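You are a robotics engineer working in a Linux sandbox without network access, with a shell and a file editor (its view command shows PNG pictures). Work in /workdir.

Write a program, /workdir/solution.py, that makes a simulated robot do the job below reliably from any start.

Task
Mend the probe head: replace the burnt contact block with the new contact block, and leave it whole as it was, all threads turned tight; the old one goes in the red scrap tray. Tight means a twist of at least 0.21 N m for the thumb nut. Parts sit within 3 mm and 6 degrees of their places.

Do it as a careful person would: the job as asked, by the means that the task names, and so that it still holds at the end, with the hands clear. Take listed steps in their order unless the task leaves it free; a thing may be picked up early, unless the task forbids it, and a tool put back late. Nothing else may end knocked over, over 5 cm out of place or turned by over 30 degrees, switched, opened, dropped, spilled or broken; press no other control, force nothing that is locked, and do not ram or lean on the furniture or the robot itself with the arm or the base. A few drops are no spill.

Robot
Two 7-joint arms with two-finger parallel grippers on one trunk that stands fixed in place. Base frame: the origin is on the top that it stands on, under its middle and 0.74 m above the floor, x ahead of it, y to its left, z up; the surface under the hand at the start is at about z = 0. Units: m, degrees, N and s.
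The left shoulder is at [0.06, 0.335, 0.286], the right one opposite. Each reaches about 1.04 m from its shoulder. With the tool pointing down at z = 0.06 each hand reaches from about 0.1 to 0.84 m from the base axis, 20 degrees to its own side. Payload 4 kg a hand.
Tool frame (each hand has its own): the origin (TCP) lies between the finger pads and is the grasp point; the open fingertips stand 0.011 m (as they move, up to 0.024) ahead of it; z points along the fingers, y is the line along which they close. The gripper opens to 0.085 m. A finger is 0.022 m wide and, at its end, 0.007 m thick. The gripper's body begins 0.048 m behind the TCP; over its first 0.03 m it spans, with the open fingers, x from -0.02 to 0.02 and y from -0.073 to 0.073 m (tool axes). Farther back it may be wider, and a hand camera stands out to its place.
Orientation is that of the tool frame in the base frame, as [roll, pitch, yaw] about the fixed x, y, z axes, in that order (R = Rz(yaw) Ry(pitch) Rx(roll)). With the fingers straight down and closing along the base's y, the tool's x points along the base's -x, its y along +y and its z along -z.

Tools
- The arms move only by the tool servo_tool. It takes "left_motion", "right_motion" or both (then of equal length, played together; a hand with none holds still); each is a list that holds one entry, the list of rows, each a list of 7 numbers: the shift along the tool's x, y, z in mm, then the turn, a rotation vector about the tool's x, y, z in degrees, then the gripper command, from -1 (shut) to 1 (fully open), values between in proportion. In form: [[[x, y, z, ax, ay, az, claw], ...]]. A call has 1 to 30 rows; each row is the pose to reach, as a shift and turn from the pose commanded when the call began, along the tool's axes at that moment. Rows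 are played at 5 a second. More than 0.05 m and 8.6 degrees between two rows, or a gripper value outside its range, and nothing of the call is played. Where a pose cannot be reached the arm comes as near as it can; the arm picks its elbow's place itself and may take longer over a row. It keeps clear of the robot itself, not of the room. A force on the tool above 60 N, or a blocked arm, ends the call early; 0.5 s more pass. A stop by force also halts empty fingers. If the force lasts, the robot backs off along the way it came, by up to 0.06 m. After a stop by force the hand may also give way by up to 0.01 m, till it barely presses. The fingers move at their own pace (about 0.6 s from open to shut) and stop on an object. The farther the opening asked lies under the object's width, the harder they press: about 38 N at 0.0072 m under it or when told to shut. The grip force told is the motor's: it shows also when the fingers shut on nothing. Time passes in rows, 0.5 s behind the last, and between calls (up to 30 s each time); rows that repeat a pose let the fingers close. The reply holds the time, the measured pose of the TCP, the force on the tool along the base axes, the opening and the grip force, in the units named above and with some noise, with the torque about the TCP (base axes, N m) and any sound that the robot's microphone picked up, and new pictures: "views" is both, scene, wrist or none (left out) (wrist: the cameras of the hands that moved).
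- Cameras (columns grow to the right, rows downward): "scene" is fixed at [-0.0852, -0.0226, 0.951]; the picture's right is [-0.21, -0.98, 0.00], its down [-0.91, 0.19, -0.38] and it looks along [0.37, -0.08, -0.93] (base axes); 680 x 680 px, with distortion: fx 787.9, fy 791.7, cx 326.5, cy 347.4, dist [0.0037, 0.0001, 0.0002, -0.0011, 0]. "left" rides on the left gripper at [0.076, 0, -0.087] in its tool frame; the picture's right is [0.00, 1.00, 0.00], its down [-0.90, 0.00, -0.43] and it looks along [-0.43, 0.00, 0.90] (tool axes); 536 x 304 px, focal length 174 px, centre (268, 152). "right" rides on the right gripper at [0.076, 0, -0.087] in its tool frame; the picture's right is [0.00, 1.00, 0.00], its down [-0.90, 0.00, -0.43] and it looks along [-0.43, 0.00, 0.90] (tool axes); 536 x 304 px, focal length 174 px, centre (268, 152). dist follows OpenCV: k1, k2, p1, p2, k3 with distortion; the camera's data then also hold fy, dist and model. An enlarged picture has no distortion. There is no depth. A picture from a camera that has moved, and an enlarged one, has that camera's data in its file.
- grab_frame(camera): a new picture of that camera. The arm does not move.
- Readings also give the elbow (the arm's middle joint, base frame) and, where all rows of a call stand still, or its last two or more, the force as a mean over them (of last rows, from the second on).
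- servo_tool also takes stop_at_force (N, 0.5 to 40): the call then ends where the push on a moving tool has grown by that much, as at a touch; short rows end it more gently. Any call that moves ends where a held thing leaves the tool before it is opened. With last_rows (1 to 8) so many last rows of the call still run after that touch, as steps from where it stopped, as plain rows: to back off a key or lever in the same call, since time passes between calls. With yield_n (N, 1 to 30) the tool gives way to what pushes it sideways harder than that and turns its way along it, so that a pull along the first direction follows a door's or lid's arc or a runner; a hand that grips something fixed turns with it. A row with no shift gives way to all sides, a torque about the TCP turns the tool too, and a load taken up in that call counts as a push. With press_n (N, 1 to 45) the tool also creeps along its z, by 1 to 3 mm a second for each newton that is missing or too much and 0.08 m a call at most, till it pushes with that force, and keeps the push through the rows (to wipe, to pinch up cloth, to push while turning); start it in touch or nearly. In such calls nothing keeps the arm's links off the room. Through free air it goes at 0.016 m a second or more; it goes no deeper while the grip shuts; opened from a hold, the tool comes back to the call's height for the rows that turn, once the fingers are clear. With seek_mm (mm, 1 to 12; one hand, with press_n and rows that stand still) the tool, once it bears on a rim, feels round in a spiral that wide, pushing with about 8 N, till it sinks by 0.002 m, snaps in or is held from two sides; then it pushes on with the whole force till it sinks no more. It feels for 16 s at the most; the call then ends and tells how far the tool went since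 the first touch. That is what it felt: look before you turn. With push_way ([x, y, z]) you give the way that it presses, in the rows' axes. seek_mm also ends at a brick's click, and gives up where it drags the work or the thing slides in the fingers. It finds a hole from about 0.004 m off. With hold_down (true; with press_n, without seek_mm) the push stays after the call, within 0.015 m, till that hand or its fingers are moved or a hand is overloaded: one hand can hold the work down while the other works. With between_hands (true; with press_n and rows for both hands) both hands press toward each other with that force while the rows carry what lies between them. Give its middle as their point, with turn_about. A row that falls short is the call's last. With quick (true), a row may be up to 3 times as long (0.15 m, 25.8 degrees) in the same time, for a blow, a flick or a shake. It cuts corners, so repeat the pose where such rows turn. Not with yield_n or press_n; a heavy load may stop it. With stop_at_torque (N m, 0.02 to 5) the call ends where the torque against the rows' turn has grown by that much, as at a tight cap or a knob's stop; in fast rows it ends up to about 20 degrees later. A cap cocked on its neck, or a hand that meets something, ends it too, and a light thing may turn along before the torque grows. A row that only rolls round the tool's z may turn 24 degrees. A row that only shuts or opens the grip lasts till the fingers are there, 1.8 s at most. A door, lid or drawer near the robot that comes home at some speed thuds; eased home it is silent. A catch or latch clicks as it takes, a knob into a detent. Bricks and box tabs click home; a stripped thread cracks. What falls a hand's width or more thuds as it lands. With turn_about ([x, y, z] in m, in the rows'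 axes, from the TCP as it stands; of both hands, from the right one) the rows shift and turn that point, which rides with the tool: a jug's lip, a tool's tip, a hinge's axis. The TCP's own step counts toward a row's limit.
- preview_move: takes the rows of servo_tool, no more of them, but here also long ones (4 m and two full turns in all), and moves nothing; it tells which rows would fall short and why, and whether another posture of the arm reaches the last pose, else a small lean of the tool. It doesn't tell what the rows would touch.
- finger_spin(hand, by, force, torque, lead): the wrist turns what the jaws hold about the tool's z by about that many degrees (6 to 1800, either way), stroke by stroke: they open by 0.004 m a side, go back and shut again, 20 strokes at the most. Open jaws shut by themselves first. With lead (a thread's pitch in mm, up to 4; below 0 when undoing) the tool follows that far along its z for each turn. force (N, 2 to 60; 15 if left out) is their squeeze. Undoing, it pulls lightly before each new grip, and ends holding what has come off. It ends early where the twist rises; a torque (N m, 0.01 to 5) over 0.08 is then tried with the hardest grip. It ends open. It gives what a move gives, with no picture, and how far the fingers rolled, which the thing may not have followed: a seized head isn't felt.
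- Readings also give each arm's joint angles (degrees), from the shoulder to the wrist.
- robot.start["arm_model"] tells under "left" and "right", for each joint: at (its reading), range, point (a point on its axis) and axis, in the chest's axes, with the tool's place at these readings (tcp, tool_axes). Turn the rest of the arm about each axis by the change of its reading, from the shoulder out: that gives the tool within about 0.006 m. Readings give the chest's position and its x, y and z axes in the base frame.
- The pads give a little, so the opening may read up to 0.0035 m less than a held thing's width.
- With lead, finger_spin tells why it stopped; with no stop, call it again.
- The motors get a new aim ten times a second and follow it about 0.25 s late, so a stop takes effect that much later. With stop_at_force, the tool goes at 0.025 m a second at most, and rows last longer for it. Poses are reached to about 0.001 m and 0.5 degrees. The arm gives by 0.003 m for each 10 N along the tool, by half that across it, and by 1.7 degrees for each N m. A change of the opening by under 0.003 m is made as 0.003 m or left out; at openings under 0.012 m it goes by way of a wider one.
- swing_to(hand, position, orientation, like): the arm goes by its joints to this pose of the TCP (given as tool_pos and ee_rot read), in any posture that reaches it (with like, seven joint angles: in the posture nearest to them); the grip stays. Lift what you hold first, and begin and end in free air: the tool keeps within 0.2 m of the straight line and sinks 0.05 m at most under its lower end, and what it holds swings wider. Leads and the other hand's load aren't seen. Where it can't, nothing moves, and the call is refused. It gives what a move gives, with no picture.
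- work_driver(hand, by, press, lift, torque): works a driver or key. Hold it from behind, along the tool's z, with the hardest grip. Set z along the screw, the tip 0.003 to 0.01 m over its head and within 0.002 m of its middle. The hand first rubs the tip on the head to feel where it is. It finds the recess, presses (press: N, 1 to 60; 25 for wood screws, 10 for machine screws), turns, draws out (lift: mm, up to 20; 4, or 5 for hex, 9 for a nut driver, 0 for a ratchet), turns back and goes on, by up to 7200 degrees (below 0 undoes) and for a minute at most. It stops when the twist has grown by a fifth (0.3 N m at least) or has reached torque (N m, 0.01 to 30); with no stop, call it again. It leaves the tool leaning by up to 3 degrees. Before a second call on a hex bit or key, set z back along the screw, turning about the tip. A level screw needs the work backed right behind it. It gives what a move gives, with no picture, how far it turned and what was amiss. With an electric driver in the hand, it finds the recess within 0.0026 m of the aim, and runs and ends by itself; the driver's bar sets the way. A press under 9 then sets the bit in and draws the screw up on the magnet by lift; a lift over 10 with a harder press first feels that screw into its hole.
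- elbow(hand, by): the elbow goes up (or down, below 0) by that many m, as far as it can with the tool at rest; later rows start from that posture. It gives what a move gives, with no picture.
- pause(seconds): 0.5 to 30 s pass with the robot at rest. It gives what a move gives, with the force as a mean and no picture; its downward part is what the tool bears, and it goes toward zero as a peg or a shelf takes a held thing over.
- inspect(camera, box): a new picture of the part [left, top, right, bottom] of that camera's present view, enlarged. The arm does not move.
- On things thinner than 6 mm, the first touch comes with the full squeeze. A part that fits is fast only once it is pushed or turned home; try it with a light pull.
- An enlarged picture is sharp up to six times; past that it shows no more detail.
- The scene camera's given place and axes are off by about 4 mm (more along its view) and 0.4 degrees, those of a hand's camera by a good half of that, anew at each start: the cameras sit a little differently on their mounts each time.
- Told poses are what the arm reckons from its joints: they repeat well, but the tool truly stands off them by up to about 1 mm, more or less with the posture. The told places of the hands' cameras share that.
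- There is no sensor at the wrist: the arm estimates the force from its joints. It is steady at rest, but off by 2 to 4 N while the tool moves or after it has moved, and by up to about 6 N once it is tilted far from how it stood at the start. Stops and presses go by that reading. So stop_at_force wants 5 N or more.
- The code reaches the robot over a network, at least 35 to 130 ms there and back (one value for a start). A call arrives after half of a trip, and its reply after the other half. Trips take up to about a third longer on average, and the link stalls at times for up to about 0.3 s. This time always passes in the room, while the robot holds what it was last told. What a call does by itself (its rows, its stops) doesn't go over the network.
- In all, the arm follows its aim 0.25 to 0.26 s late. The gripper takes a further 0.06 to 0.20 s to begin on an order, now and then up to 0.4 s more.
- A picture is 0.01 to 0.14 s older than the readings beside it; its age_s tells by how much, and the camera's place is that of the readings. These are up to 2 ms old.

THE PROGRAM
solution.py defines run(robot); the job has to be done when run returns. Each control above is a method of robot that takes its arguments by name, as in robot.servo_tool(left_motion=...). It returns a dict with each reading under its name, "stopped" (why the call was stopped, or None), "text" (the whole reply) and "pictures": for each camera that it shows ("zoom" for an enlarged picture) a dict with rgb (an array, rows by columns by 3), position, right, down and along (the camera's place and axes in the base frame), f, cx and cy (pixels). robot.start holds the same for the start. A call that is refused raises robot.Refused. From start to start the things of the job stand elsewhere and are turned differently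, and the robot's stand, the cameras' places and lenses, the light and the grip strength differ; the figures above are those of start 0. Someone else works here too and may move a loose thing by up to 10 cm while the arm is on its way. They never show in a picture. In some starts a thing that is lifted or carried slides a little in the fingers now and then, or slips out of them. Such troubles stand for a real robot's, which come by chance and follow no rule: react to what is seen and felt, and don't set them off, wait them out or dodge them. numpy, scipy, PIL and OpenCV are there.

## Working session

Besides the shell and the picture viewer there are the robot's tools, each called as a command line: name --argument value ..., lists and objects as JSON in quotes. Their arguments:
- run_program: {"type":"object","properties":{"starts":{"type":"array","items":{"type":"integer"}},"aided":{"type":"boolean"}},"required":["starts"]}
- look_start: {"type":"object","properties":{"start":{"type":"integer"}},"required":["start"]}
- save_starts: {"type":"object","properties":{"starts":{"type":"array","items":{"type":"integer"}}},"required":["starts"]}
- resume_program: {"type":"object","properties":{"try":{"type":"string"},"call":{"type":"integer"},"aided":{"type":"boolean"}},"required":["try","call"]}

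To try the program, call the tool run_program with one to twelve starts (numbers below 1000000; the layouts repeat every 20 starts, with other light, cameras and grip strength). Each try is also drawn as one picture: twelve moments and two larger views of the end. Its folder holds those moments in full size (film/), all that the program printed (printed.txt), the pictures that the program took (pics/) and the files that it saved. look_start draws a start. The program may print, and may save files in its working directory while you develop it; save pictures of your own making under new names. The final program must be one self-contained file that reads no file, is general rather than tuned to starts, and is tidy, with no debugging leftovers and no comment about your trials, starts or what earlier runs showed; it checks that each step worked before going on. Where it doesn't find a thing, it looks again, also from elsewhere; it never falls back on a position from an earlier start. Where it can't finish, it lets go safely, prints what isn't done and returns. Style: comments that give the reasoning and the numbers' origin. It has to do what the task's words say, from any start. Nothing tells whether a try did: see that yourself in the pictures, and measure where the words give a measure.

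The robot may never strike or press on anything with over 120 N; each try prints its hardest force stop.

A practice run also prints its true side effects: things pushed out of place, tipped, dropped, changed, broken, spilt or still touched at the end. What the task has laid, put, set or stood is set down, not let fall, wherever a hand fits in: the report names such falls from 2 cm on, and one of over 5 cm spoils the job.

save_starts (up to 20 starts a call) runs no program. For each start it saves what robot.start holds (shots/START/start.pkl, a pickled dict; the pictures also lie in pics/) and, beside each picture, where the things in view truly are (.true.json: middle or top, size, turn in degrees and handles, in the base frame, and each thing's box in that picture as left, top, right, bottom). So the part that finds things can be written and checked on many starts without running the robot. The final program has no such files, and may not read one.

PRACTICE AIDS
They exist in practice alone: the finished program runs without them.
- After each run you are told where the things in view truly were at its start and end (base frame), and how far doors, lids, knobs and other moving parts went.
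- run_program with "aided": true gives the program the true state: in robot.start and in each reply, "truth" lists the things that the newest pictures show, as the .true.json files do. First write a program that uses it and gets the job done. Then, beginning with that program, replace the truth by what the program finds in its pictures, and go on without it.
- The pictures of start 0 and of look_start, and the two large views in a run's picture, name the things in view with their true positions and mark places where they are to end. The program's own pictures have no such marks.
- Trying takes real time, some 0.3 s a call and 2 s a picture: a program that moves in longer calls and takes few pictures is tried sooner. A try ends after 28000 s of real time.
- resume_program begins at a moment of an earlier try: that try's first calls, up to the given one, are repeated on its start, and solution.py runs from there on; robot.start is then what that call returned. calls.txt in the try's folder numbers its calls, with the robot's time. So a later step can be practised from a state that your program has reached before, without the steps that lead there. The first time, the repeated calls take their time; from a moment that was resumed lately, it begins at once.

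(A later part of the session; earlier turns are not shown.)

```bash
cd /workdir && ls dev runs && wc dev/p1.py dev/p2.py dev/dbg.py && cat dev/p1.py
```

```text
dev:
col.py
col2.py
conv.py
dbg.py
dsl.py
e1.py
e10.py
e11.py
e12.py
e2.py
e3.py
e4.py
e5.py
e6.py
e7.py
e8.py
e9.py
ed.py
fl.py
lib0.py
lib1.py
mk.sh
p1.py
p2.py
t1.py
t2.py
t3.py
t4.py
t5.py
t6.py
t7.py
t8.py
v0.py

runs:
003_start10
004_start3
005_start3
006_start3
007_start3
008_start3
009_start3
010_start3
011_start3
012_start3
013_start3
014_start3
015_start0
015_start10
015_start5
016_start0
016_start10
016_start4
016_start5
017_start0
017_start12
017_start9
018_start10
018_start3
019_start0
019_start11
019_start13
019_start15
019_start16
019_start17
019_start2
019_start4
019_start6
019_start7
019_start8
019_start9
  447  2677 20293 dev/p1.py
  858  4868 41057 dev/p2.py
   76   685  5494 dev/dbg.py
 1381  8230 66844 total
"""Mend the probe head: swap its burnt contact block for the new one.

One arm does the work while the other waits out of the way.  The nuts and the
clamp plate are laid on free mat, the burnt block is set in the tray, and the
head is built up again.  Every move of a part is the same loop: look, pick,
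carry, set down by touch, look again.  So a part that was moved, slid in the
fingers or fell is simply found anew and, if need be, stood upright first.

Poses are 4 x 4 matrices in the base frame, in m and degrees.  Sizes of things
are in mm and were measured by laying these models over enlarged pictures.
"""
import re
from collections import namedtuple
from itertools import product

import cv2
import numpy as np
from numpy.linalg import inv, norm
from scipy import ndimage
from scipy.spatial.transform import Rotation

MM = 0.001
UP = np.array([0.0, 0.0, 1.0])


class Trouble(Exception):
    """A step did not work out: the caller looks and tries again, or gives up."""


# ---------------------------------------------------------------- geometry

def wrap(angle, period=360.0):
    return (angle + period / 2) % period - period / 2


def pose(shift=(0, 0, 0), turn=(0, 0, 0)):
    """The pose with this origin and this rotation vector."""
    T = np.eye(4)
    T[:3, :3] = cv2.Rodrigues(np.radians(np.array(turn, float)))[0]
    T[:3, 3] = shift
    return T


def level(point, yaw=0.0):
    return pose(point, (0, 0, yaw))


def nudge(x):
    """A small motion from six numbers of like size: mm, then degrees."""
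    return pose(x[:3] * MM, x[3:6])


def shifted(T, by):
    return pose(by) @ T


def apply(T, points):
    return np.asarray(points, float) @ T[:3, :3].T + T[:3, 3]


def bearing(vector):
    return np.degrees(np.arctan2(vector[1], vector[0]))


def tilt_of(T):
    return np.degrees(np.arccos(np.clip(T[2, 2], -1, 1)))


def turn_of(T):
    return Rotation.from_matrix(T[:3, :3]).as_rotvec(degrees=True)


def apart(A, B):
    return norm(A[:3, 3] - B[:3, 3])


def rect(length, width, z, y=0.0):
    """The corners of a level rectangle given in mm."""
    signs = ((1, 1), (-1, 1), (-1, -1), (1, -1))
    return np.array([[i * length / 2, y + j * width / 2, z] for i, j in signs]) * MM


def ring(diameter, z, x=0.0):
    """The corners of a level twelve-sided ring given in mm."""
    angle = np.radians(np.arange(0, 360, 30))
    return np.c_[x + diameter / 2 * np.cos(angle), diameter / 2 * np.sin(angle), [z] * 12] * MM


def outside(corners, points):
    """How far 2-D points lie outside the convex hull of the corners (inside: below 0)."""
    hull = corners[cv2.convexHull(corners.astype(np.float32), returnPoints=False)[:, 0]]
    edge = np.vstack([hull[1:], hull[:1]]) - hull
    normal = edge[:, ::-1] * [1, -1] / (np.hypot(*edge.T)[:, None] + 1e-12)
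    return (normal @ np.atleast_2d(points).T - (normal * hull).sum(1)[:, None]).max(0)


def box(T, corners, margin=0.0):
    """An obstacle: the box around these corners, which are given in the frame T."""
    low, high = corners.min(0), corners.max(0)
    return inv(T @ pose((low + high) / 2)), (high - low) / 2 + margin


def clearance(boxes, points):
    """Each point's distance from the nearest box (inside one: below 0)."""
    beyond = np.array([abs(apply(into, points)) - half for into, half in boxes])
    return (norm(beyond.clip(0), axis=-1) + beyond.max(-1).clip(None, 0)).min(0)


def solve(misfit, spread, scales):
    """Robust Gauss-Newton from zero.

    Misfits well beyond the present scale count as outliers; the scales shrink
    as the fit closes in.  spread is how far each unknown is expected to go: a
    weak pull back to zero settles whatever the data leave open.
    """
    x = np.zeros(len(spread))
    for scale in scales:
        pull = (2 * scale / np.array(spread, float)) ** 2
        for _ in range(8):
            r = misfit(x)
            J = np.array([(misfit(x + d) - r) / 0.01 for d in 0.01 * np.eye(len(x))])
            weight = 1 / (1 + (r / scale) ** 2) ** 2
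            step = np.linalg.solve((J * weight) @ J.T + np.diag(pull), J @ (weight * r) + pull * x)
            x -= step
            if abs(step).max() < 0.05 * scale:
                break
    return x


# ---------------------------------------------------------------- the things

class Shape:
    """A kind of thing, about the middle of its bounding box.

    solids: convex pieces that together give its outline.
    rims:   level outlines that show as edges on the upper (z > 0) or lower side.
    rests:  turns from upright in which it can lie on a table.
    period: the turn about z after which it looks the same.
    grips:  (bearing of the closing line, width, middle of the gripped faces,
            lowest z for a finger, reluctance), in degrees and mm.
    """

    def __init__(self, colour, solids, rims=(), rests=(), period=180, grips=()):
        self.colour, self.rims, self.period, self.grips = colour, rims, period, grips
        self.solids = [np.vstack(solid) for solid in solids]
        self.rests = [(0, 0, 0), *rests]
        self.corners = np.vstack(self.solids)
        self.half = abs(self.corners).max(0)
        self.radius = norm(self.corners, axis=1).max()

    def foot(self, T):
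        return apply(T, self.corners)[:, 2].min()


def contact_block(colour):
    """A flange 48 x 28 x 12 under a chamfered tower 36 x 16 x 16; the pins are left out.

    Tipped over, it lies on the flange's side (90 degrees) or on flange and tower (110).
    """
    return Shape(
        colour,
        solids=[[rect(48, 28, -16.5), rect(48, 28, -4.5)],
                [rect(36, 16, -10), rect(36, 16, 10), rect(33, 13, 11.5)]],
        rims=[(rect(48, 28, -4.5), 1), (rect(36, 16, -4.5), 1), (rect(36, 16, 10), 1),
              (rect(33, 13, 11.5), 1), (rect(48, 28, -16.5), -1)],
        rests=[(90, 0, 0), (110, 0, 0), (0, 90, 0), (0, 110, 0), (180, 0, 0)],
        grips=[(90, 16, (0, 0, 4), -3.5, 0), (0, 36, (0, 0, 4), -3.5, 25),
               (90, 28, (0, 0, -10.5), -99, 100), (0, 48, (0, 0, -10.5), -99, 100)])


NEW_BLOCK, BURNT_BLOCK = contact_block("cream"), contact_block("brown")
# A twelve-sided disc 28 x 11 on a collar 14 x 5.
NUT = Shape(
    "brass",
    solids=[[ring(28.1, 8), ring(28.1, -3)], [ring(14, 0), ring(14, -8)]],
    rims=[(ring(28.1, 8), 1), (ring(6.7, 8), 1),
          (ring(28.1, -3), -1), (ring(14, -8), -1), (ring(6.7, -8), -1)],
    rests=[(90, 0, 0), (180, 0, 0)], period=30,
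    grips=[(turn, 27, (0, 0, 2.5), -99, 0) for turn in range(0, 180, 15)])
PLATE = Shape(
    "blue",
    solids=[[rect(128, 40, 3), rect(128, 40, -3)]],
    rims=[(rim, 1) for z in (3, -3) for rim in (rect(37, 17, z), ring(7, z, 48), ring(7, z, -48))]
    + [(rect(128, 40, 3), 1)],
    grips=[(90, 40, (x, 0, 0), -99, 2 * abs(x)) for x in (0, 25, -25, 50, -50)])
TRAY = Shape("red", solids=[[rect(140, 100, 15), rect(130, 110, 15), rect(124, 94, -15)]])

STUD = 0.048        # the studs stand this far to either side of the head's middle
NUT_HOME = 0.050    # heights of the parts' middles on the head
NUT_ON_TIP = 0.056
PLATE_HOME = 0.039
BLOCK_HOME = 0.041  # its sprung contacts hold it 1 mm up until it is clamped
# The leaflet is a card 420 wide that leans back from its foot, the x axis of its frame.
LEAFLET = np.vstack([rect(420, 0, 0), rect(420, 0, 265, y=153), rect(420, 0, 0, y=193)])


# ---------------------------------------------------------------- seeing

# Colours as rules on a = ln(R/G) and b = ln(B/G), both 0 for white, and on the
# brightness g as a multiple of the mat's.  The limits lie between the measured
# values: mat (-0.47, -0.24), blue (-0.5, 0.47), red (1.2, -0.1), the head's orange
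# board (0.45, -0.4), brass (0.2, -1.0), cream (0.03, -0.19), paper (0.02, -0.07),
# brown (0.16, -0.13).  Brass mirrors the room, but always takes the blue out of it.
MAT = (-0.47, -0.24)
COLOURS = {
    "mat": lambda a, b, g: (a < -0.27) & (b < -0.05) & (b > -0.42),
    "blue": lambda a, b, g: (a < -0.1) & (b > 0.15),
    "red": lambda a, b, g: (a > 0.45) & (b > -0.35 * a),
    "brass": lambda a, b, g: b < np.where(g > 2, -0.35, -0.45) - np.maximum(a, -0.4 * a),
    "cream": lambda a, b, g: (abs(a - 0.02) < 0.13) & (b < -0.11) & (b > -0.42) & (g > 0.6),
    "brown": lambda a, b, g: (a > 0.07) & (a < 0.45) & (b < 0) & (b > -0.4) & (g < 0.85),
}


def chroma(rgb):
    smooth = cv2.GaussianBlur(np.float32(rgb), (0, 0), 0.8) + 4  # the 4 calms the grain in black
    red, green, blue = cv2.split(smooth)
    return np.log(red / green), np.log(blue / green), green


class Camera:
    """A camera's colour cast, read off the green mat, and the error of its told place."""

    def __init__(self, robot, name):
        self.robot, self.name = robot, name
        self.error = np.eye(4)
        picture = robot.start["pictures"][name]
        a, b, g = chroma(picture["rgb"])
        mat = COLOURS["mat"](a, b, g)
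        if not mat.any():
            raise Trouble(f"the {name} camera does not see the bench")
        self.cast = np.median(a[mat]) - MAT[0], np.median(b[mat]) - MAT[1], np.median(g[mat])
        self.first = View(picture, self)

    def whole(self):
        return View(self.robot.grab_frame(camera=self.name)["pictures"][self.name], self)

    def enlarged(self, pixels):
        """The part of the view that holds these pixels, enlarged six times at most."""
        size = self.first.size
        low, high = np.clip(pixels.min(0), 0, size), np.clip(pixels.max(0), 0, size)
        half = size / 2 * np.clip(((high - low) / size).max(), 1 / 6, 1)
        middle = np.clip((low + high) / 2, half, size - half)
        box = [int(round(edge)) for edge in (*(middle - half), *(middle + half))]
        return View(self.robot.inspect(camera=self.name, box=box)["pictures"]["zoom"], self)


class View:
    """One picture with its pinhole camera.  Distortion is under a pixel and is ignored."""

    def __init__(self, picture, camera):
        self.rgb = np.asarray(picture["rgb"])
        self.size = np.array(self.rgb.shape[1::-1])
        told = np.eye(4)
        told[:3] = np.transpose([picture[key] for key in ("right", "down", "along", "position")])
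        self.pose = told @ camera.error
        self.focal = np.array([picture["f"], picture.get("fy", picture["f"])])
        self.centre = np.array([picture["cx"], picture["cy"]]) - 0.5
        a, b, g = chroma(self.rgb)
        self.chroma = a - camera.cast[0], b - camera.cast[1], g / camera.cast[2]
        self.hidden = np.zeros(a.shape, bool)

    def pixels(self, local):
        return local[..., :2] / np.maximum(local[..., 2:], 0.005) * self.focal + self.centre

    def project(self, points):
        return self.pixels(apply(inv(self.pose), points))

    def rays(self, pixels):
        flat = (np.atleast_2d(pixels) - self.centre) / self.focal
        return np.c_[flat, np.ones(len(flat))] @ self.pose[:3, :3].T

    def onto(self, pixels, z):
        """Where the rays through these pixels meet the height z."""
        rays = self.rays(pixels)
        return self.pose[:3, 3] + rays * (z - self.pose[2, 3]) / np.minimum(rays[:, 2:], -0.01)

    def per_mm(self, point):
        return self.focal[0] * MM / max(apply(inv(self.pose), point)[2], 0.02)

    def cover(self, solids):
        """The pixels that these convex solids cover."""
        mask = np.zeros(self.hidden.shape, np.uint8)
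        for solid in solids:
            cv2.fillConvexPoly(mask, cv2.convexHull(np.int32(np.round(self.project(solid)))), 1)
        return mask > 0

    def mask(self, colour):
        return COLOURS[colour](*self.chroma) & ~self.hidden

    def shows(self, mask, points):
        """For each point, whether it falls on this mask."""
        u, v = np.moveaxis(np.int32(np.clip(np.round(self.project(points)), -1, self.size)), -1, 0)
        return np.pad(mask, 1)[v + 1, u + 1]

    def blobs(self, shape, z=0.02):
        """(likeness, rough pose at height z) of each patch of about the shape's colour and size."""
        mask = cv2.morphologyEx(np.uint8(self.mask(shape.colour)), cv2.MORPH_OPEN, np.ones((3, 3)))
        count, labels = cv2.connectedComponents(cv2.dilate(mask, np.ones((3, 3))))
        mat = self.mask("mat")
        for label in range(1, count):
            patch = np.uint8(labels == label)
            points = self.onto(np.argwhere(patch & mask)[:, ::-1], z)
            middle, sides, yaw = cv2.minAreaRect(np.float32(points[:, :2]))
            # Seen aslant, partly hidden or tipped over, a thing may look twice or half its size.
            unlike = abs(np.log((np.sort(sides) + MM) / (2 * shape.half[1::-1]))).max()
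            if unlike < 0.9:
                T = level((*middle, z), yaw + 90 * (sides[1] > sides[0]))
                around = self.cover([apply(T, ring(2 * shape.radius / MM + 90, 0))])
                yield mat[around].sum() / max(around.sum(), 1) - unlike / 2, T


class Sighting:
    """What one view shows of a shape near a rough pose: its patch and its sharp edges."""

    def __init__(self, view, shape, rough, slack):
        self.view, self.shape = view, shape
        scale = view.per_mm(rough[:3, 3])
        core = view.cover([apply(rough, shape.corners)])
        near = cv2.distanceTransform(np.uint8(~core), cv2.DIST_L2, 3) < slack / MM * scale
        mask = cv2.morphologyEx(np.uint8(view.mask(shape.colour) & near), cv2.MORPH_OPEN,
                                np.ones((5, 5)))
        count, labels = cv2.connectedComponents(mask)
        share = np.bincount(labels[core], minlength=count) * (np.arange(count) > 0)
        self.patch = ndimage.binary_fill_holes((share > max(0.15 * share.max(), 20))[labels])
        points = self.sharp_edges(cv2.dilate(np.uint8(self.patch), np.ones((7, 7))) > 0)
        depth = cv2.distanceTransform(np.uint8(self.patch), cv2.DIST_L2, 3)
        on_outline = depth[tuple(np.int32(np.round(points)).T[::-1])] < 3
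        # 200 points of each kind are plenty and keep the fits quick.
        self.outline, inner = (p[::len(p) // 200 + 1] for p in (points[on_outline],
                                                                 points[~on_outline]))
        self.edges = np.vstack([self.outline, inner])

    def sharp_edges(self, region):
        """Edge points in the region, to a fraction of a pixel.  Soft shadows give none."""
        rgb = np.float32(self.view.rgb)
        down, right = np.gradient(cv2.GaussianBlur(rgb, (0, 0), 1.2), axis=(0, 1))
        slope = np.hypot(right, down)
        least = max(1.5, 3 * np.median(slope))  # the median slope is the camera's grain
        found = cv2.Canny(np.int16(64 * right), np.int16(64 * down), 64 * least, 128 * least,
                          L2gradient=True)
        usable = cv2.erode(np.uint8(~self.view.hidden), np.ones((7, 7)), borderValue=0)
        v, u = np.nonzero(found * usable * region)
        if not len(u):
            return np.zeros((0, 2))
        at = v, u, slope[v, u].argmax(1)
        normal = np.c_[right[at], down[at]] / slope[at][:, None]
        line = np.c_[u, v][:, None] + np.arange(-2, 2.1, 0.25)[:, None] * normal[:, None]
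        # The lens blurs light, not grey values: undo the gamma, or bright things look larger.
        light = cv2.GaussianBlur(rgb ** 2.2, (0, 0), 0.8)
        profile = cv2.remap(light, np.float32(line), None, cv2.INTER_CUBIC)
        rise = ndimage.gaussian_filter1d(norm(np.gradient(profile, axis=1), axis=2), 2, axis=1)
        return line[np.arange(len(u)), rise.argmax(1)]

    def misfit(self, T, fine):
        """Distances (mm) of the outline points, or of all edge points, from the shape at T."""
        view, points = self.view, self.edges if fine else self.outline
        local = inv(view.pose) @ T
        best = np.min([outside(view.pixels(apply(local, solid)), points)
                       for solid in self.shape.solids], axis=0)
        eye = inv(local)[2, 3]
        for rim, side in self.shape.rims if fine else ():
            if (eye - rim[0, 2]) * side > 0:
                distance = outside(view.pixels(apply(local, rim)), points)
                best = np.where(abs(distance) < abs(best), distance, best)
        return best * local[2, 3] / view.focal[0] / MM

    def agreement(self, T):
        """0 to 1: half for the overlap of patch and shape, half for edges within 0.4 mm."""
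        model = self.view.cover([apply(T, s) for s in self.shape.solids]) & ~self.view.hidden
        overlap = (model & self.patch).sum() / max((model | self.patch).sum(), 1)
        return (overlap + np.mean(abs(self.misfit(T, True)) < 0.4)) / 2


def fit(sightings, starts, spread):
    """(agreement, pose) of the best fit: the outline from each start, then all edges."""
    if min(len(s.outline) for s in sightings) < 20:
        return 0.0, starts[0]

    def improve(T, fine, scales):
        T = T @ nudge(solve(lambda x: np.hstack([s.misfit(T @ nudge(x), fine) for s in sightings]),
                            spread, scales))
        return np.mean([s.agreement(T) for s in sightings]), T

    rough = sorted((improve(T, False, (5, 1.5)) for T in starts), key=lambda r: -r[0])
    return max((improve(T, True, (1.0, 0.3)) for _, T in rough[:3]), key=lambda r: r[0])


def crossing(sightings):
    """The point nearest to the rays through the middles of the patches."""
    A, b = np.zeros((3, 3)), np.zeros(3)
    for s in sightings:
        ray = s.view.rays(np.argwhere(s.patch).mean(0)[::-1])[0]
        across = np.eye(3) - np.outer(ray, ray) / (ray @ ray)
        A, b = A + across, b + across @ s.view.pose[:3, 3]
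    return np.linalg.solve(A, b)


class Bench:
    """Where bare mat was seen, how far the mat goes, and where the leaflet stands."""

    CELL = 0.005

    def __init__(self, views):
        # The grid covers what the arms can reach ahead of the robot.
        self.cells = np.stack(np.mgrid[-0.2:1.0:self.CELL, -0.9:0.9:self.CELL, 0:1], -1)[:, :, 0]
        masks = [view.mask("mat") for view in views]

        def empty(z):  # a point with mat behind it, in any view, is empty
            seen = [view.shows(mask, self.cells + z * UP) for view, mask in zip(views, masks)]
            return np.any(seen, axis=0)

        labels, count = ndimage.label(ndimage.binary_opening(empty(0), iterations=2))
        if not count:
            raise Trouble("the mat is not in view")
        self.mat = labels == 1 + np.bincount(labels.ravel())[1:].argmax()  # not the next bench's
        self.border = cv2.convexHull(np.float32(self.cells[self.mat][:, :2]))[:, 0].astype(float)
        self.leaflet = self.find_leaflet({z: empty(z) for z in (0.0, 0.08, 0.16, 0.24)})

    def find_leaflet(self, empty):
        """The pose at which the card fills no empty point, with empty points all round it."""
        probes = [((x, -0.012, 0.0), 1) for x in np.linspace(-0.2, 0.2, 9)]
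        for z in empty:
            back = 0.012 + z * 153 / 265
            probes += [((x, back, z), -2) for x in np.linspace(-0.198, 0.198, 9)]
            probes += [((x, back, z), 1.5) for x in (-0.225, 0.225)]
        margin, (rows, columns) = 70, self.mat.shape
        empty = {z: np.pad(cv2.blur(np.float32(e), (3, 3)), margin) for z, e in empty.items()}
        on_bench = outside(self.border, self.cells[..., :2].reshape(-1, 2)) < -0.1
        best = []
        for yaw in range(0, 360, 2):
            turn, score = level((0, 0, 0), yaw), np.zeros(self.mat.shape, np.float32)
            for point, weight in probes:
                i, j = margin + np.int32(np.round(apply(turn, point)[:2] / self.CELL))
                score += weight * empty[point[2]][i:i + rows, j:j + columns]
            k = np.where(on_bench, score.ravel(), -np.inf).argmax()
            best.append((score.flat[k], level(self.cells.reshape(-1, 3)[k], yaw)))
        return max(best, key=lambda entry: entry[0])[1]

    def candidates(self, views, shape):
        """Rough poses at which the views may show the shape, likeliest first."""
        found = []
        for view in views:
            printed = view.cover([apply(self.leaflet, LEAFLET)])  # it shows the same parts
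            found += [(likeness, T) for likeness, T in view.blobs(shape)
                      if not view.shows(printed, T[:3, 3]) and outside(self.border, T[:2, 3])[0] < 0]
        return [T for _, T in sorted(found, key=lambda entry: -entry[0])]
```

```bash
cd /workdir && sed -n 1,470p dev/p2.py
```

```text
# ---------------------------------------------------------------- the arms

WIDE = 0.085    # the jaws' full opening
TOUCH = 7       # N; the told force is off by up to 4 N in motion
STROKE = 240    # degrees; half of it to either side keeps the wrist well off its stops at 175
CLEAR = 0.07    # what is carried stays this high: the head, the tallest thing, reaches 0.058


class OutOfReach(Trouble):
    """This hand cannot see or get at a thing; the other one may."""


def down(point, yaw, tilt=0.0):
    """The tool pointing down, with its camera toward the bearing yaw and raised by tilt."""
    return level(point, yaw) @ pose(turn=(180, 0, 0)) @ pose(turn=(0, tilt, 0))


def fingertip(gap):
    """How far (mm) the tips stand ahead of the TCP: an arc through the told 11 and 24 mm."""
    return np.sqrt(57 ** 2 - (gap / MM / 2 - 6.3) ** 2) - 33


def finger_solids(gap):
    """What the pads and their links hide from the hand's camera, in the tool frame."""
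    side, tip = gap / MM / 2, fingertip(gap)
    pad = [rect(23, 9, tip, side + 4), rect(23, 9, tip - 38, side + 4)]
    links = [rect(28, 12, tip - 20, side + 11), rect(40, 60, -60, side / 2 + 40)]
    return [np.vstack(solid) * [1, mirror, 1] for solid in (pad, links) for mirror in (1, -1)]


def hand_balls(gap):
    """The hand as balls (x, y, z, radius) in the tool frame."""
    side, tip = gap / MM / 2, fingertip(gap)
    pad = [(x, side + 3.5, tip - z, 3.5) for x in (-7.5, 0, 7.5) for z in (3.5, 10.5, 17.5)]
    link = np.linspace((side + 10, tip - 30, 10), (side / 2 + 38, -62, 15), 5)
    finger = np.array(pad + [(x, *ball) for x in (-6, 6) for ball in link])
    body = [(0, 0, -95, 40), (0, 0, -130, 42)] + [(0, 0, z, 46) for z in range(-170, -330, -40)]
    fittings = [(81, 0, -96, 23), (60, 25, -165, 27), (60, -25, -165, 27), (-36, 0, -105, 24)]
    return np.vstack([finger, finger * [1, -1, 1, 1], body, fittings]) * MM


class Arm:
    """One arm's readings and motions.

    Its twist is the tool's yaw counted from the line shoulder-tool, which is
    about the angle of the last joint.
    """

    def __init__(self, robot, side):
        self.robot, self.side = robot, side
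        self.camera = Camera(robot, side)
        model = robot.start["arm_model"][side]
        self.shoulder = np.add(robot.start["chest position"], model["point"][1])
        self.wrist_sense = np.sign(model["axis"][6][2])
        self.read(robot.start)
        self.aim, self.claw = self.pose, 1.0
        self.mount = inv(self.pose) @ self.camera.first.pose

    def read(self, reply):
        def told(key):
            return reply[f"{self.side}_{key}"]

        turn = Rotation.from_euler("xyz", told("ee_rot"), degrees=True).as_rotvec(degrees=True)
        self.pose = pose(told("tool_pos"), turn)
        self.gap, self.joints = told("finger_gap"), told("joint angles")
        self.lift, self.torque = told("contact_force")[2], told("moment")[2]

    def azimuth(self, point):
        return bearing(point - self.shoulder)

    def twist(self, T):
        return wrap(bearing((T[0, 0] - T[1, 1], T[1, 0] + T[0, 1])) - self.azimuth(T[:3, 3]))

    def down(self, point, twist=0.0, tilt=0.0):
        return down(point, self.azimuth(point) + twist, tilt)

    def spans(self, T):
        """A quick test of reach: the wrist, 0.31 behind the TCP, gets 0.243 to 0.725 out."""
        reach = norm(apply(T, (0, 0, -0.31)) - self.shoulder)
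        return 0.26 < reach < 0.71 and abs(self.twist(T)) < 140

    def way(self, targets, step=0.03):
        """Poses a row apart through the targets, never twisting through the wrist's stops."""
        joint = self.wrist_sense * self.joints[6]
        twist = joint + wrap(self.twist(self.aim) - joint)
        limit, states = max(150, abs(twist) + 5), []
        for T in (self.aim, *targets):
            twist += wrap(self.twist(T) - twist)
            twist = wrap(twist) if abs(twist) > limit else twist
            yaw = self.azimuth(T[:3, 3]) + twist
            states.append(np.r_[T[:3, 3], yaw, turn_of(T @ inv(down((0, 0, 0), yaw)))])
        rows = []
        for a, b in zip(states, states[1:]):
            turn = abs(b[3] - a[3]) + norm(b[4:] - a[4:])  # a row may turn by 8.6 degrees
            count = int(np.ceil(max(norm(b[:3] - a[:3]) / step, turn / 8.4) - 1e-6))
            rows += list(np.linspace(a, b, count + 1)[1:])
        return [pose(s[:3], s[4:]) @ down((0, 0, 0), s[3]) for s in rows + states[-1:]]

    def motion(self, poses, claw):
        rows, last = [], np.zeros(3)
        for T in poses:
            step = inv(self.aim) @ T
            turn = turn_of(step)
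            last = turn * (1 - 360 / norm(turn)) if norm(turn - last) > 180 else turn
            rows.append(np.r_[step[:3, 3] / MM, last, claw].tolist())
        return {f"{self.side}_motion": [rows]}

    def can_reach(self, route, last, gap):
        """Whether the arm gets to the route's end, and on to the last pose, clear of the robot."""
        poses = self.way(route)
        poses = poses[::-(len(poses) // 12 + 1)][::-1] + [last]
        text = self.robot.preview_move(**self.motion(poses, 2 * gap / WIDE - 1))["text"]
        return all(int(row) < len(poses) - 1 for row in re.findall(r"row (\d+)", text))

    def play(self, targets, step=0.03, **stops):
        """Move through the targets; returns why the arm stopped early, if it did."""
        poses = self.way(targets, step)
        for first in range(0, len(poses), 30):
            rows = poses[first:first + 30]
            reply = self.robot.servo_tool(**self.motion(rows, self.claw), **stops)
            self.read(reply)
            self.aim = self.pose if reply["stopped"] else rows[-1]
            if reply["stopped"]:
                return reply["stopped"]
        return None

    def go(self, *targets, step=0.03):
        """Move through free air and make sure of arriving."""
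        for _ in range(2):
            stopped = self.play(targets, step)
            if stopped:
                raise Trouble(stopped)
            miss = inv(self.aim) @ self.pose
            if norm(miss[:3, 3]) < 0.002 and norm(turn_of(miss)) < 1.5:
                # About half of a miss recurs, so the next move makes up for that half.
                self.aim = self.aim @ pose(miss[:3, 3] / 2, turn_of(miss) / 2)
                return
            self.aim, targets = self.pose, targets[-1:]
        raise Trouble(f"the {self.side} hand fell short")

    def rise(self, z):
        if self.aim[2, 3] < z:
            self.go(shifted(self.aim, (z - self.aim[2, 3]) * UP))

    def raise_elbow(self):
        if abs(self.joints[2]) > 30:  # the upper arm's roll is 0 with the elbow on top
            self.read(self.robot.elbow(hand=self.side, by=0.3))

    def jaws(self, gap):
        claw = min(2 * gap / WIDE - 1, 1.0)
        if claw != self.claw:
            self.claw = claw
            self.play([])

    def look(self, points=None):
        """A picture, enlarged to these points if there are any, with the fingers masked."""
        view = self.camera.whole() if points is None else self.camera.enlarged(
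            self.camera.first.pixels(apply(inv(self.pose @ self.mount), points)))
        view.hidden = view.cover([apply(self.pose, solid) for solid in finger_solids(self.gap)])
        return view


# ---------------------------------------------------------------- finding and handling parts

# hold: the part's pose in the tool frame.  tilt: the tool's, when it lays the part down.
# square: the grip is straight and central, so the part can be put in place with it.
Grasp = namedtuple("Grasp", "hold width tilt square")


class Part:
    def __init__(self, name, shape):
        self.name, self.shape = name, shape
        self.pose = None    # where it was last seen or let go
        self.home = None    # its place on the head
        self.fell = False   # whether it last left the fingers by falling


class Handler:
    """Finds the parts, and picks up, carries and sets down one at a time."""

    def __init__(self, robot):
        self.hand, self.other = Arm(robot, "left"), Arm(robot, "right")
        self.scene = Camera(robot, "scene")
        self.nuts = [Part("first thumb nut", NUT), Part("second thumb nut", NUT)]
        self.plate, self.tray = Part("clamp plate", PLATE), Part("scrap tray", TRAY)
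        self.burnt, self.new = Part("burnt block", BURNT_BLOCK), Part("new block", NEW_BLOCK)
        self.parts = [*self.nuts, self.plate, self.burnt, self.new]
        self.head = self.grasp = None
        self.missed = []    # tool poses at which a pick came to nothing
        views = [self.scene.first, self.hand.camera.first, self.other.camera.first]
        self.bench = Bench(views)
        for part in (self.plate, self.new, self.tray):
            part.pose = next(iter(self.bench.candidates(views, part.shape)), None)
        # The leaflet's place is known to about 0.01 m.
        card = self.bench.leaflet @ pose(turn=(60, 0, 0))
        self.leaflet = [box(card, rect(420, 306, 0, y=153), 0.012),
                        box(self.bench.leaflet, LEAFLET[4:], 0.012)]

    # -------- getting about

    def obstacles(self, but=None):
        boxes = [box(pose((0, 0, -2)), np.zeros((1, 3)), 2), *self.leaflet]  # first, the bench
        if self.head is not None:  # board, base, pocket and studs
            for length, width, z, x in ((192, 128, 8, 0), (143, 61, 24, 0), (56, 36, 28, 0),
                                        (10, 10, 51, STUD), (10, 10, 51, -STUD)):
                corners = np.vstack([rect(length, width, 0), rect(length, width, z)])
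                boxes.append(box(self.head @ pose((x, 0, 0)), corners))
        if self.tray.pose is not None:
            for yaw, length, y in ((0, 140, 50), (180, 140, 50), (90, 110, 65), (270, 110, 65)):
                wall = np.vstack([rect(length, 10, -15, y), rect(length, 10, 15, y)])
                boxes.append(box(self.tray.pose @ level((0, 0, 0), yaw), wall))
        return boxes + [box(part.pose, solid) for part in self.parts for solid in part.shape.solids
                        if part is not but and part.pose is not None]

    @staticmethod
    def room(boxes, T, gap):
        """The least distance between the boxes and the hand at T."""
        balls = hand_balls(gap)
        return (clearance(boxes, apply(T, balls[:, :3])) - balls[:, 3]).min()

    def crowding(self, points):
        """By how much a hand at these points lacks room to turn; its camera sweeps 0.105 m."""
        flat = points[..., :2]
        inside = -outside(self.bench.border, flat.reshape(-1, 2)).reshape(flat.shape[:-1])
        spare = [clearance(self.leaflet, points + 0.09 * UP) - 0.115,
                 inside - 0.13,                                         # walls may stand there
                 norm(flat, axis=-1) - 0.16,                            # the trunk
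                 norm(flat - self.other.shoulder[:2], axis=-1) - 0.18,
                 norm(flat - self.hand.shoulder[:2], axis=-1) - 0.3,    # its own reach
                 0.68 - norm(flat - self.hand.shoulder[:2], axis=-1)]
        return -np.clip(spare, None, 0).sum(0)

    def route(self, target):
        """Up, across and down to the target, by the best bend round what stands tall."""
        z = max(self.hand.aim[2, 3], target[2, 3])
        up, over = (shifted(T, (z - T[2, 3]) * UP) for T in (self.hand.aim, target))
        a, b = up[:3, 3], over[:3, 3]
        bends = (a + b) / 2 + np.mgrid[-10:11, -10:11, 0:1].reshape(3, -1).T * 0.03
        # Each centimetre of room that is lacking adds the way's length once more.
        cost = sum(norm(bends - end, axis=1) ** 1.01
                   * (1 + 100 * self.crowding(np.linspace(end, bends, 12)).mean(0))
                   for end in (a, b))
        turning = self.hand.way([up, over], step=9)
        bend = turning[(len(turning) - 1) // 2].copy()
        bend[:3, 3] = bends[cost.argmin()]
        return [up, bend, over, target]

    def travel(self, target):
        self.hand.go(*self.route(target))
        self.hand.raise_elbow()

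    def feasible(self, first, last, gap, boxes, margin):
        """Whether the hand can travel to the first pose and go straight on to the last."""
        between = [shifted(first, by) for by in np.linspace(0, last[:3, 3] - first[:3, 3], 8)]
        return (self.hand.spans(first) and self.hand.spans(last)
                and all(self.room(boxes, T, gap) > margin for T in reversed(between))
                and self.hand.can_reach(self.route(first), last, gap))

    def change_hands(self):
        """Park the working hand, above the leaflet's height, where the other arm need not go."""
        spots = self.bench.cells[::4, ::4].reshape(-1, 3) + 0.45 * UP
        places = [part.pose[:2, 3] for part in (*self.parts, self.tray) if part.pose is not None]
        swept = np.linspace(self.other.shoulder[:2], [*places, self.other.pose[:2, 3]], 12)
        distance = norm(spots[:, None, :2] - swept.reshape(-1, 2), axis=2).min(1)
        out = spots - self.hand.shoulder
        cost = (5 * self.crowding(spots) - distance.clip(0, 0.4) + 0.1 * norm(out, axis=1)
                + (out[:, 0] < 0.1) + (norm(out, axis=1) > 0.55))
        self.hand.jaws(WIDE)
        self.hand.rise(0.2)
        self.travel(self.hand.down(spots[cost.argmin()]))
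        self.hand, self.other = self.other, self.hand

    # -------- looking

    def close_up(self, part, rough, slack):
        """A Sighting of the part from where the hand is."""
        margin = np.array(list(product((-slack, slack), repeat=3))) / 2
        view = self.hand.look((apply(rough, part.shape.corners)[:, None] + margin).reshape(-1, 3))
        return Sighting(self.without_twin(view, part), part.shape, rough, slack)

    def without_twin(self, view, part):
        """Mask the other nut, so that it is not taken for this one."""
        view.hidden |= view.cover([apply(twin.pose, 1.3 * NUT.corners) for twin in self.nuts
                                   if part.shape is NUT and twin is not part
                                   and twin.pose is not None])
        return view

    def measure(self, part, rough, spread):
        """(pose, view) from one close-up, where the part is known but for this spread."""
        sighting = self.close_up(part, rough, 0.015)
        starts = [rough @ level((0, 0, 0), yaw) for yaw in (0, 10, -10)]
        agreement, T = fit([sighting], starts, spread)
        if agreement < 0.4:
            raise Trouble(f"the {part.name} does not show where it should be")
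        return T, sighting.view

    def still_there(self, part):
        sighting = self.close_up(part, part.pose, 0.025)
        return len(sighting.outline) > 20 and np.mean(sighting.misfit(part.pose, False) < 5) > 0.9

    def viewpoints(self, point, shape, twist):
        """Two tool poses side by side that see the point from nearly overhead."""
        boxes = self.obstacles()
        for higher, back, turn in product((0, 0.07), (0.03, 0.09, -0.03), (0, 50, -50, 110, -110)):
            T = self.hand.down(np.r_[point[:2], 0.095 + shape.radius + higher], twist + turn)
            pair = [T @ pose((-back, y, 0)) for y in (-0.04, 0.04)]
            if self.feasible(*pair, WIDE, boxes, 0.01):
                return pair
        return []

    def examine(self, part, guess, twist):
        """(agreement, pose) of the part near the guess, lying any way up, from two viewpoints."""
        sightings = []
        for viewpoint in self.viewpoints(guess[:3, 3], part.shape, twist):
            self.travel(viewpoint)
            blobs = self.without_twin(self.hand.look(), part).blobs(part.shape, guess[2, 3])
            near = sorted((T for _, T in blobs if apart(T, guess) < 0.045),
                          key=lambda T: apart(T, guess))
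            if not near:
                break
            sightings.append(self.close_up(part, near[0], 0.025))
        if sum(len(s.outline) > 20 for s in sightings) < 2:
            return 0.0, None
        starts = [level(crossing(sightings), yaw) for yaw in range(0, 360, 25)]
        fits = [fit(sightings, [T @ pose(turn=rest) for T in starts], (10, 10, 10, 10, 10, 20))
                for rest in part.shape.rests]
        agreement, T = max(fits, key=lambda f: f[0] + 0.03 * (abs(part.shape.foot(f[1])) < 0.0025))
        # Fits are good to 1 mm and 3 degrees: what is that near to level, or to the mat, is so.
        if tilt_of(T) < 4:
            T = level(T[:3, 3], bearing(T[:, 0]))
        foot = part.shape.foot(T)
        if abs(foot) < 0.0025:
            T = shifted(T, -foot * UP)
        return agreement * (-0.008 < foot < 0.065), T

    def guesses(self, part):
        """Rough poses for the part: where it was, what shows from here, then from all about."""
        last = self.hand.pose if part.pose is None else part.pose
        tried = [] if part.pose is None else [part.pose]
        yield from list(tried)
        posts = [self.hand.down(apply(level(self.hand.shoulder * [1, 1, 0], azimuth), (r, 0, 0.24)))
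                 for r in (0.36, 0.56) for azimuth in range(-75, 76, 30)]
        posts = [T for T in posts if self.crowding(T[:3, 3]) == 0]
        for post in [None, *sorted(posts, key=lambda T: apart(T, last))]:
            if post is not None:
                if not self.feasible(post, post, WIDE, self.obstacles(), 0.02):
                    continue
                self.travel(post)
            views = [self.without_twin(v, part) for v in (self.hand.look(), self.scene.whole())]
            for T in self.bench.candidates(views, part.shape)[:3]:
                if all(norm((T - old)[:2, 3]) > 0.03 for old in tried):
                    tried.append(T)
                    yield T

    def identify(self, part, guess):
        """The part's pose if it is near the guess; a doubtful look is repeated from elsewhere."""
        best, found = 0.0, None
        for twist in (0, 100, -100):
            agreement, T = self.examine(part, guess, twist)
            if agreement > best:
                best, found = agreement, T
            if not 0.35 < best < 0.7:
                break
        return found if best > 0.55 else None

    def locate(self, part):
        for guess in self.guesses(part):
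            found = self.identify(part, guess)
            if found is not None:
                part.pose = found
                return
        raise OutOfReach(f"the {part.name} is nowhere to be seen")

    # -------- picking up and setting down

    def grasps(self, part):
        """(cost, Grasp) for each way to take the part as it lies.

        The tool can lay a part down at tilts from -30 (the camera nears the mat) to 60
        (the wrist does).  So picking at one tilt and laying at another turns the part
        by up to 90 degrees; lean is what it then still lacks to stand upright.  From
        15 degrees it settles by itself, from 90 it takes another turn.
        """
        for (turn, width, middle, lowest, reluctance), side in product(part.shape.grips, (90, -90)):
            straight = level(np.multiply(middle, MM), turn + side) @ pose(turn=(0, 180, 0))
            slope = abs((part.pose @ straight)[2, 1])
            for lean, tilt in product((0, 15, -15, 90, -90, 180), range(-30, 61, 15)):
                pitched = straight @ pose(turn=(0, lean + tilt, 0))
                slant = 180 - tilt_of(part.pose @ pitched)
                if slope > 0.6 or slant > 63:
                    continue
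                # The tips pass the middle of the gripped faces by depth, off centre by aside.
                for depth, aside in product((8.5, 5.5, 2.5), (0, 6, -6)):
                    tips = pitched @ pose((aside * MM, 0, depth * MM))
                    pad = apply(tips, np.vstack([rect(22, 0, 0), rect(22, 0, -30)]))
                    hold = inv(tips @ pose((0, 0, -fingertip(width * MM) * MM)))
                    laid = down((0, 0, 0), 0, tilt) @ hold
                    if (pad[:, 2].min() < lowest * MM
                            or apply(laid, pad)[:, 2].min() < part.shape.foot(laid)):
                        continue
                    T = part.pose @ inv(hold)
                    square = lean == tilt == aside == 0 and reluctance < 100
                    misses = sum(apart(T, old) < 0.015 and abs(T[:3, 1] @ old[:3, 1]) > 0.9
                                 for old in self.missed)
                    cost = (reluctance + 60 * (not square) + 2 * abs(lean) + 0.3 * abs(tilt)
                            + 0.5 * slant + 50 * slope - 5 * depth + abs(aside) + 40 * misses
                            + 0.1 * abs(self.hand.twist(T)))
                    yield cost, Grasp(hold, width * MM, tilt, square)

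    def plan_pick(self, part):
        """(grasp, tool pose above it, tool pose at it, opening) for the best feasible grasp."""
        boxes = self.obstacles(but=part)
        options = [(cost + extra, grasp, grasp.width + spare) for cost, grasp in self.grasps(part)
                   for spare, extra in ((0.018, 0), (0.008, 20))]
        for _, grasp, gap in sorted(options, key=lambda option: option[0]):
            T = part.pose @ inv(grasp.hold)
            back = UP - T[2, 1] * T[:3, 1]  # upward, but along the pads
            above = shifted(T, back * max(0.035, 0.1 - T[2, 3]) / back[2])
            if self.room(boxes, T, grasp.width) > -0.0005 and self.feasible(above, T, gap, boxes, 0):
                return grasp, above, T, gap
        raise OutOfReach(f"the {self.hand.side} hand cannot get at the {part.name}")

    def close_on(self, part, T, width):
        """Go down to T by feel, shut the jaws and check what they hold."""
        if self.hand.play([T], 0.005, stop_at_force=TOUCH + 2):
            if apart(self.hand.pose, T) > 0.005:
                self.missed.append(T)
                raise Trouble(f"the fingers met something above the {part.name}")
            self.hand.play([shifted(self.hand.aim, 0.0015 * UP)])  # a low ledge: grip just above
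        self.hand.jaws(0)
        if abs(self.hand.gap - width) > 0.0045:  # the pads give by up to 0.0035
            self.missed.append(T)
            self.hand.jaws(max(self.hand.gap, width) + 0.008)
            raise Trouble(f"the jaws missed the {part.name}")

    def pick(self, part):
        grasp, above, T, gap = self.plan_pick(part)
        self.hand.jaws(gap)
        self.travel(above)
        if not self.still_there(part):
            raise Trouble(f"the {part.name} has been moved")
        self.close_on(part, T, grasp.width)
        self.grasp = grasp

    def carried(self, part, T):
        """The tool pose over T at which the held part clears everything on the mat."""
        return shifted(T, (CLEAR - part.shape.foot(T @ self.grasp.hold)) * UP)

    def holding(self):
        return self.grasp is not None and self.hand.gap > 0.004

    def check_hold(self, part):
        if abs(self.hand.gap - self.grasp.width) > 0.0045:
            raise Trouble(f"the {part.name} has slipped")

    def lift(self, part):
        self.hand.go(self.carried(part, self.hand.aim), step=0.008)
        self.check_hold(part)

    def touch_down(self, part, T):
        """Lower the held part till it bears on something; how far above T that is."""
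        touched = self.hand.play([shifted(T, -0.008 * UP)], 0.002, stop_at_force=TOUCH)
        self.check_hold(part)
        if not touched and self.hand.lift < TOUCH:
            raise Trouble(f"there is nothing under the {part.name}")
        return self.hand.pose[2, 3] - T[2, 3]

    def let_go(self, part):
```

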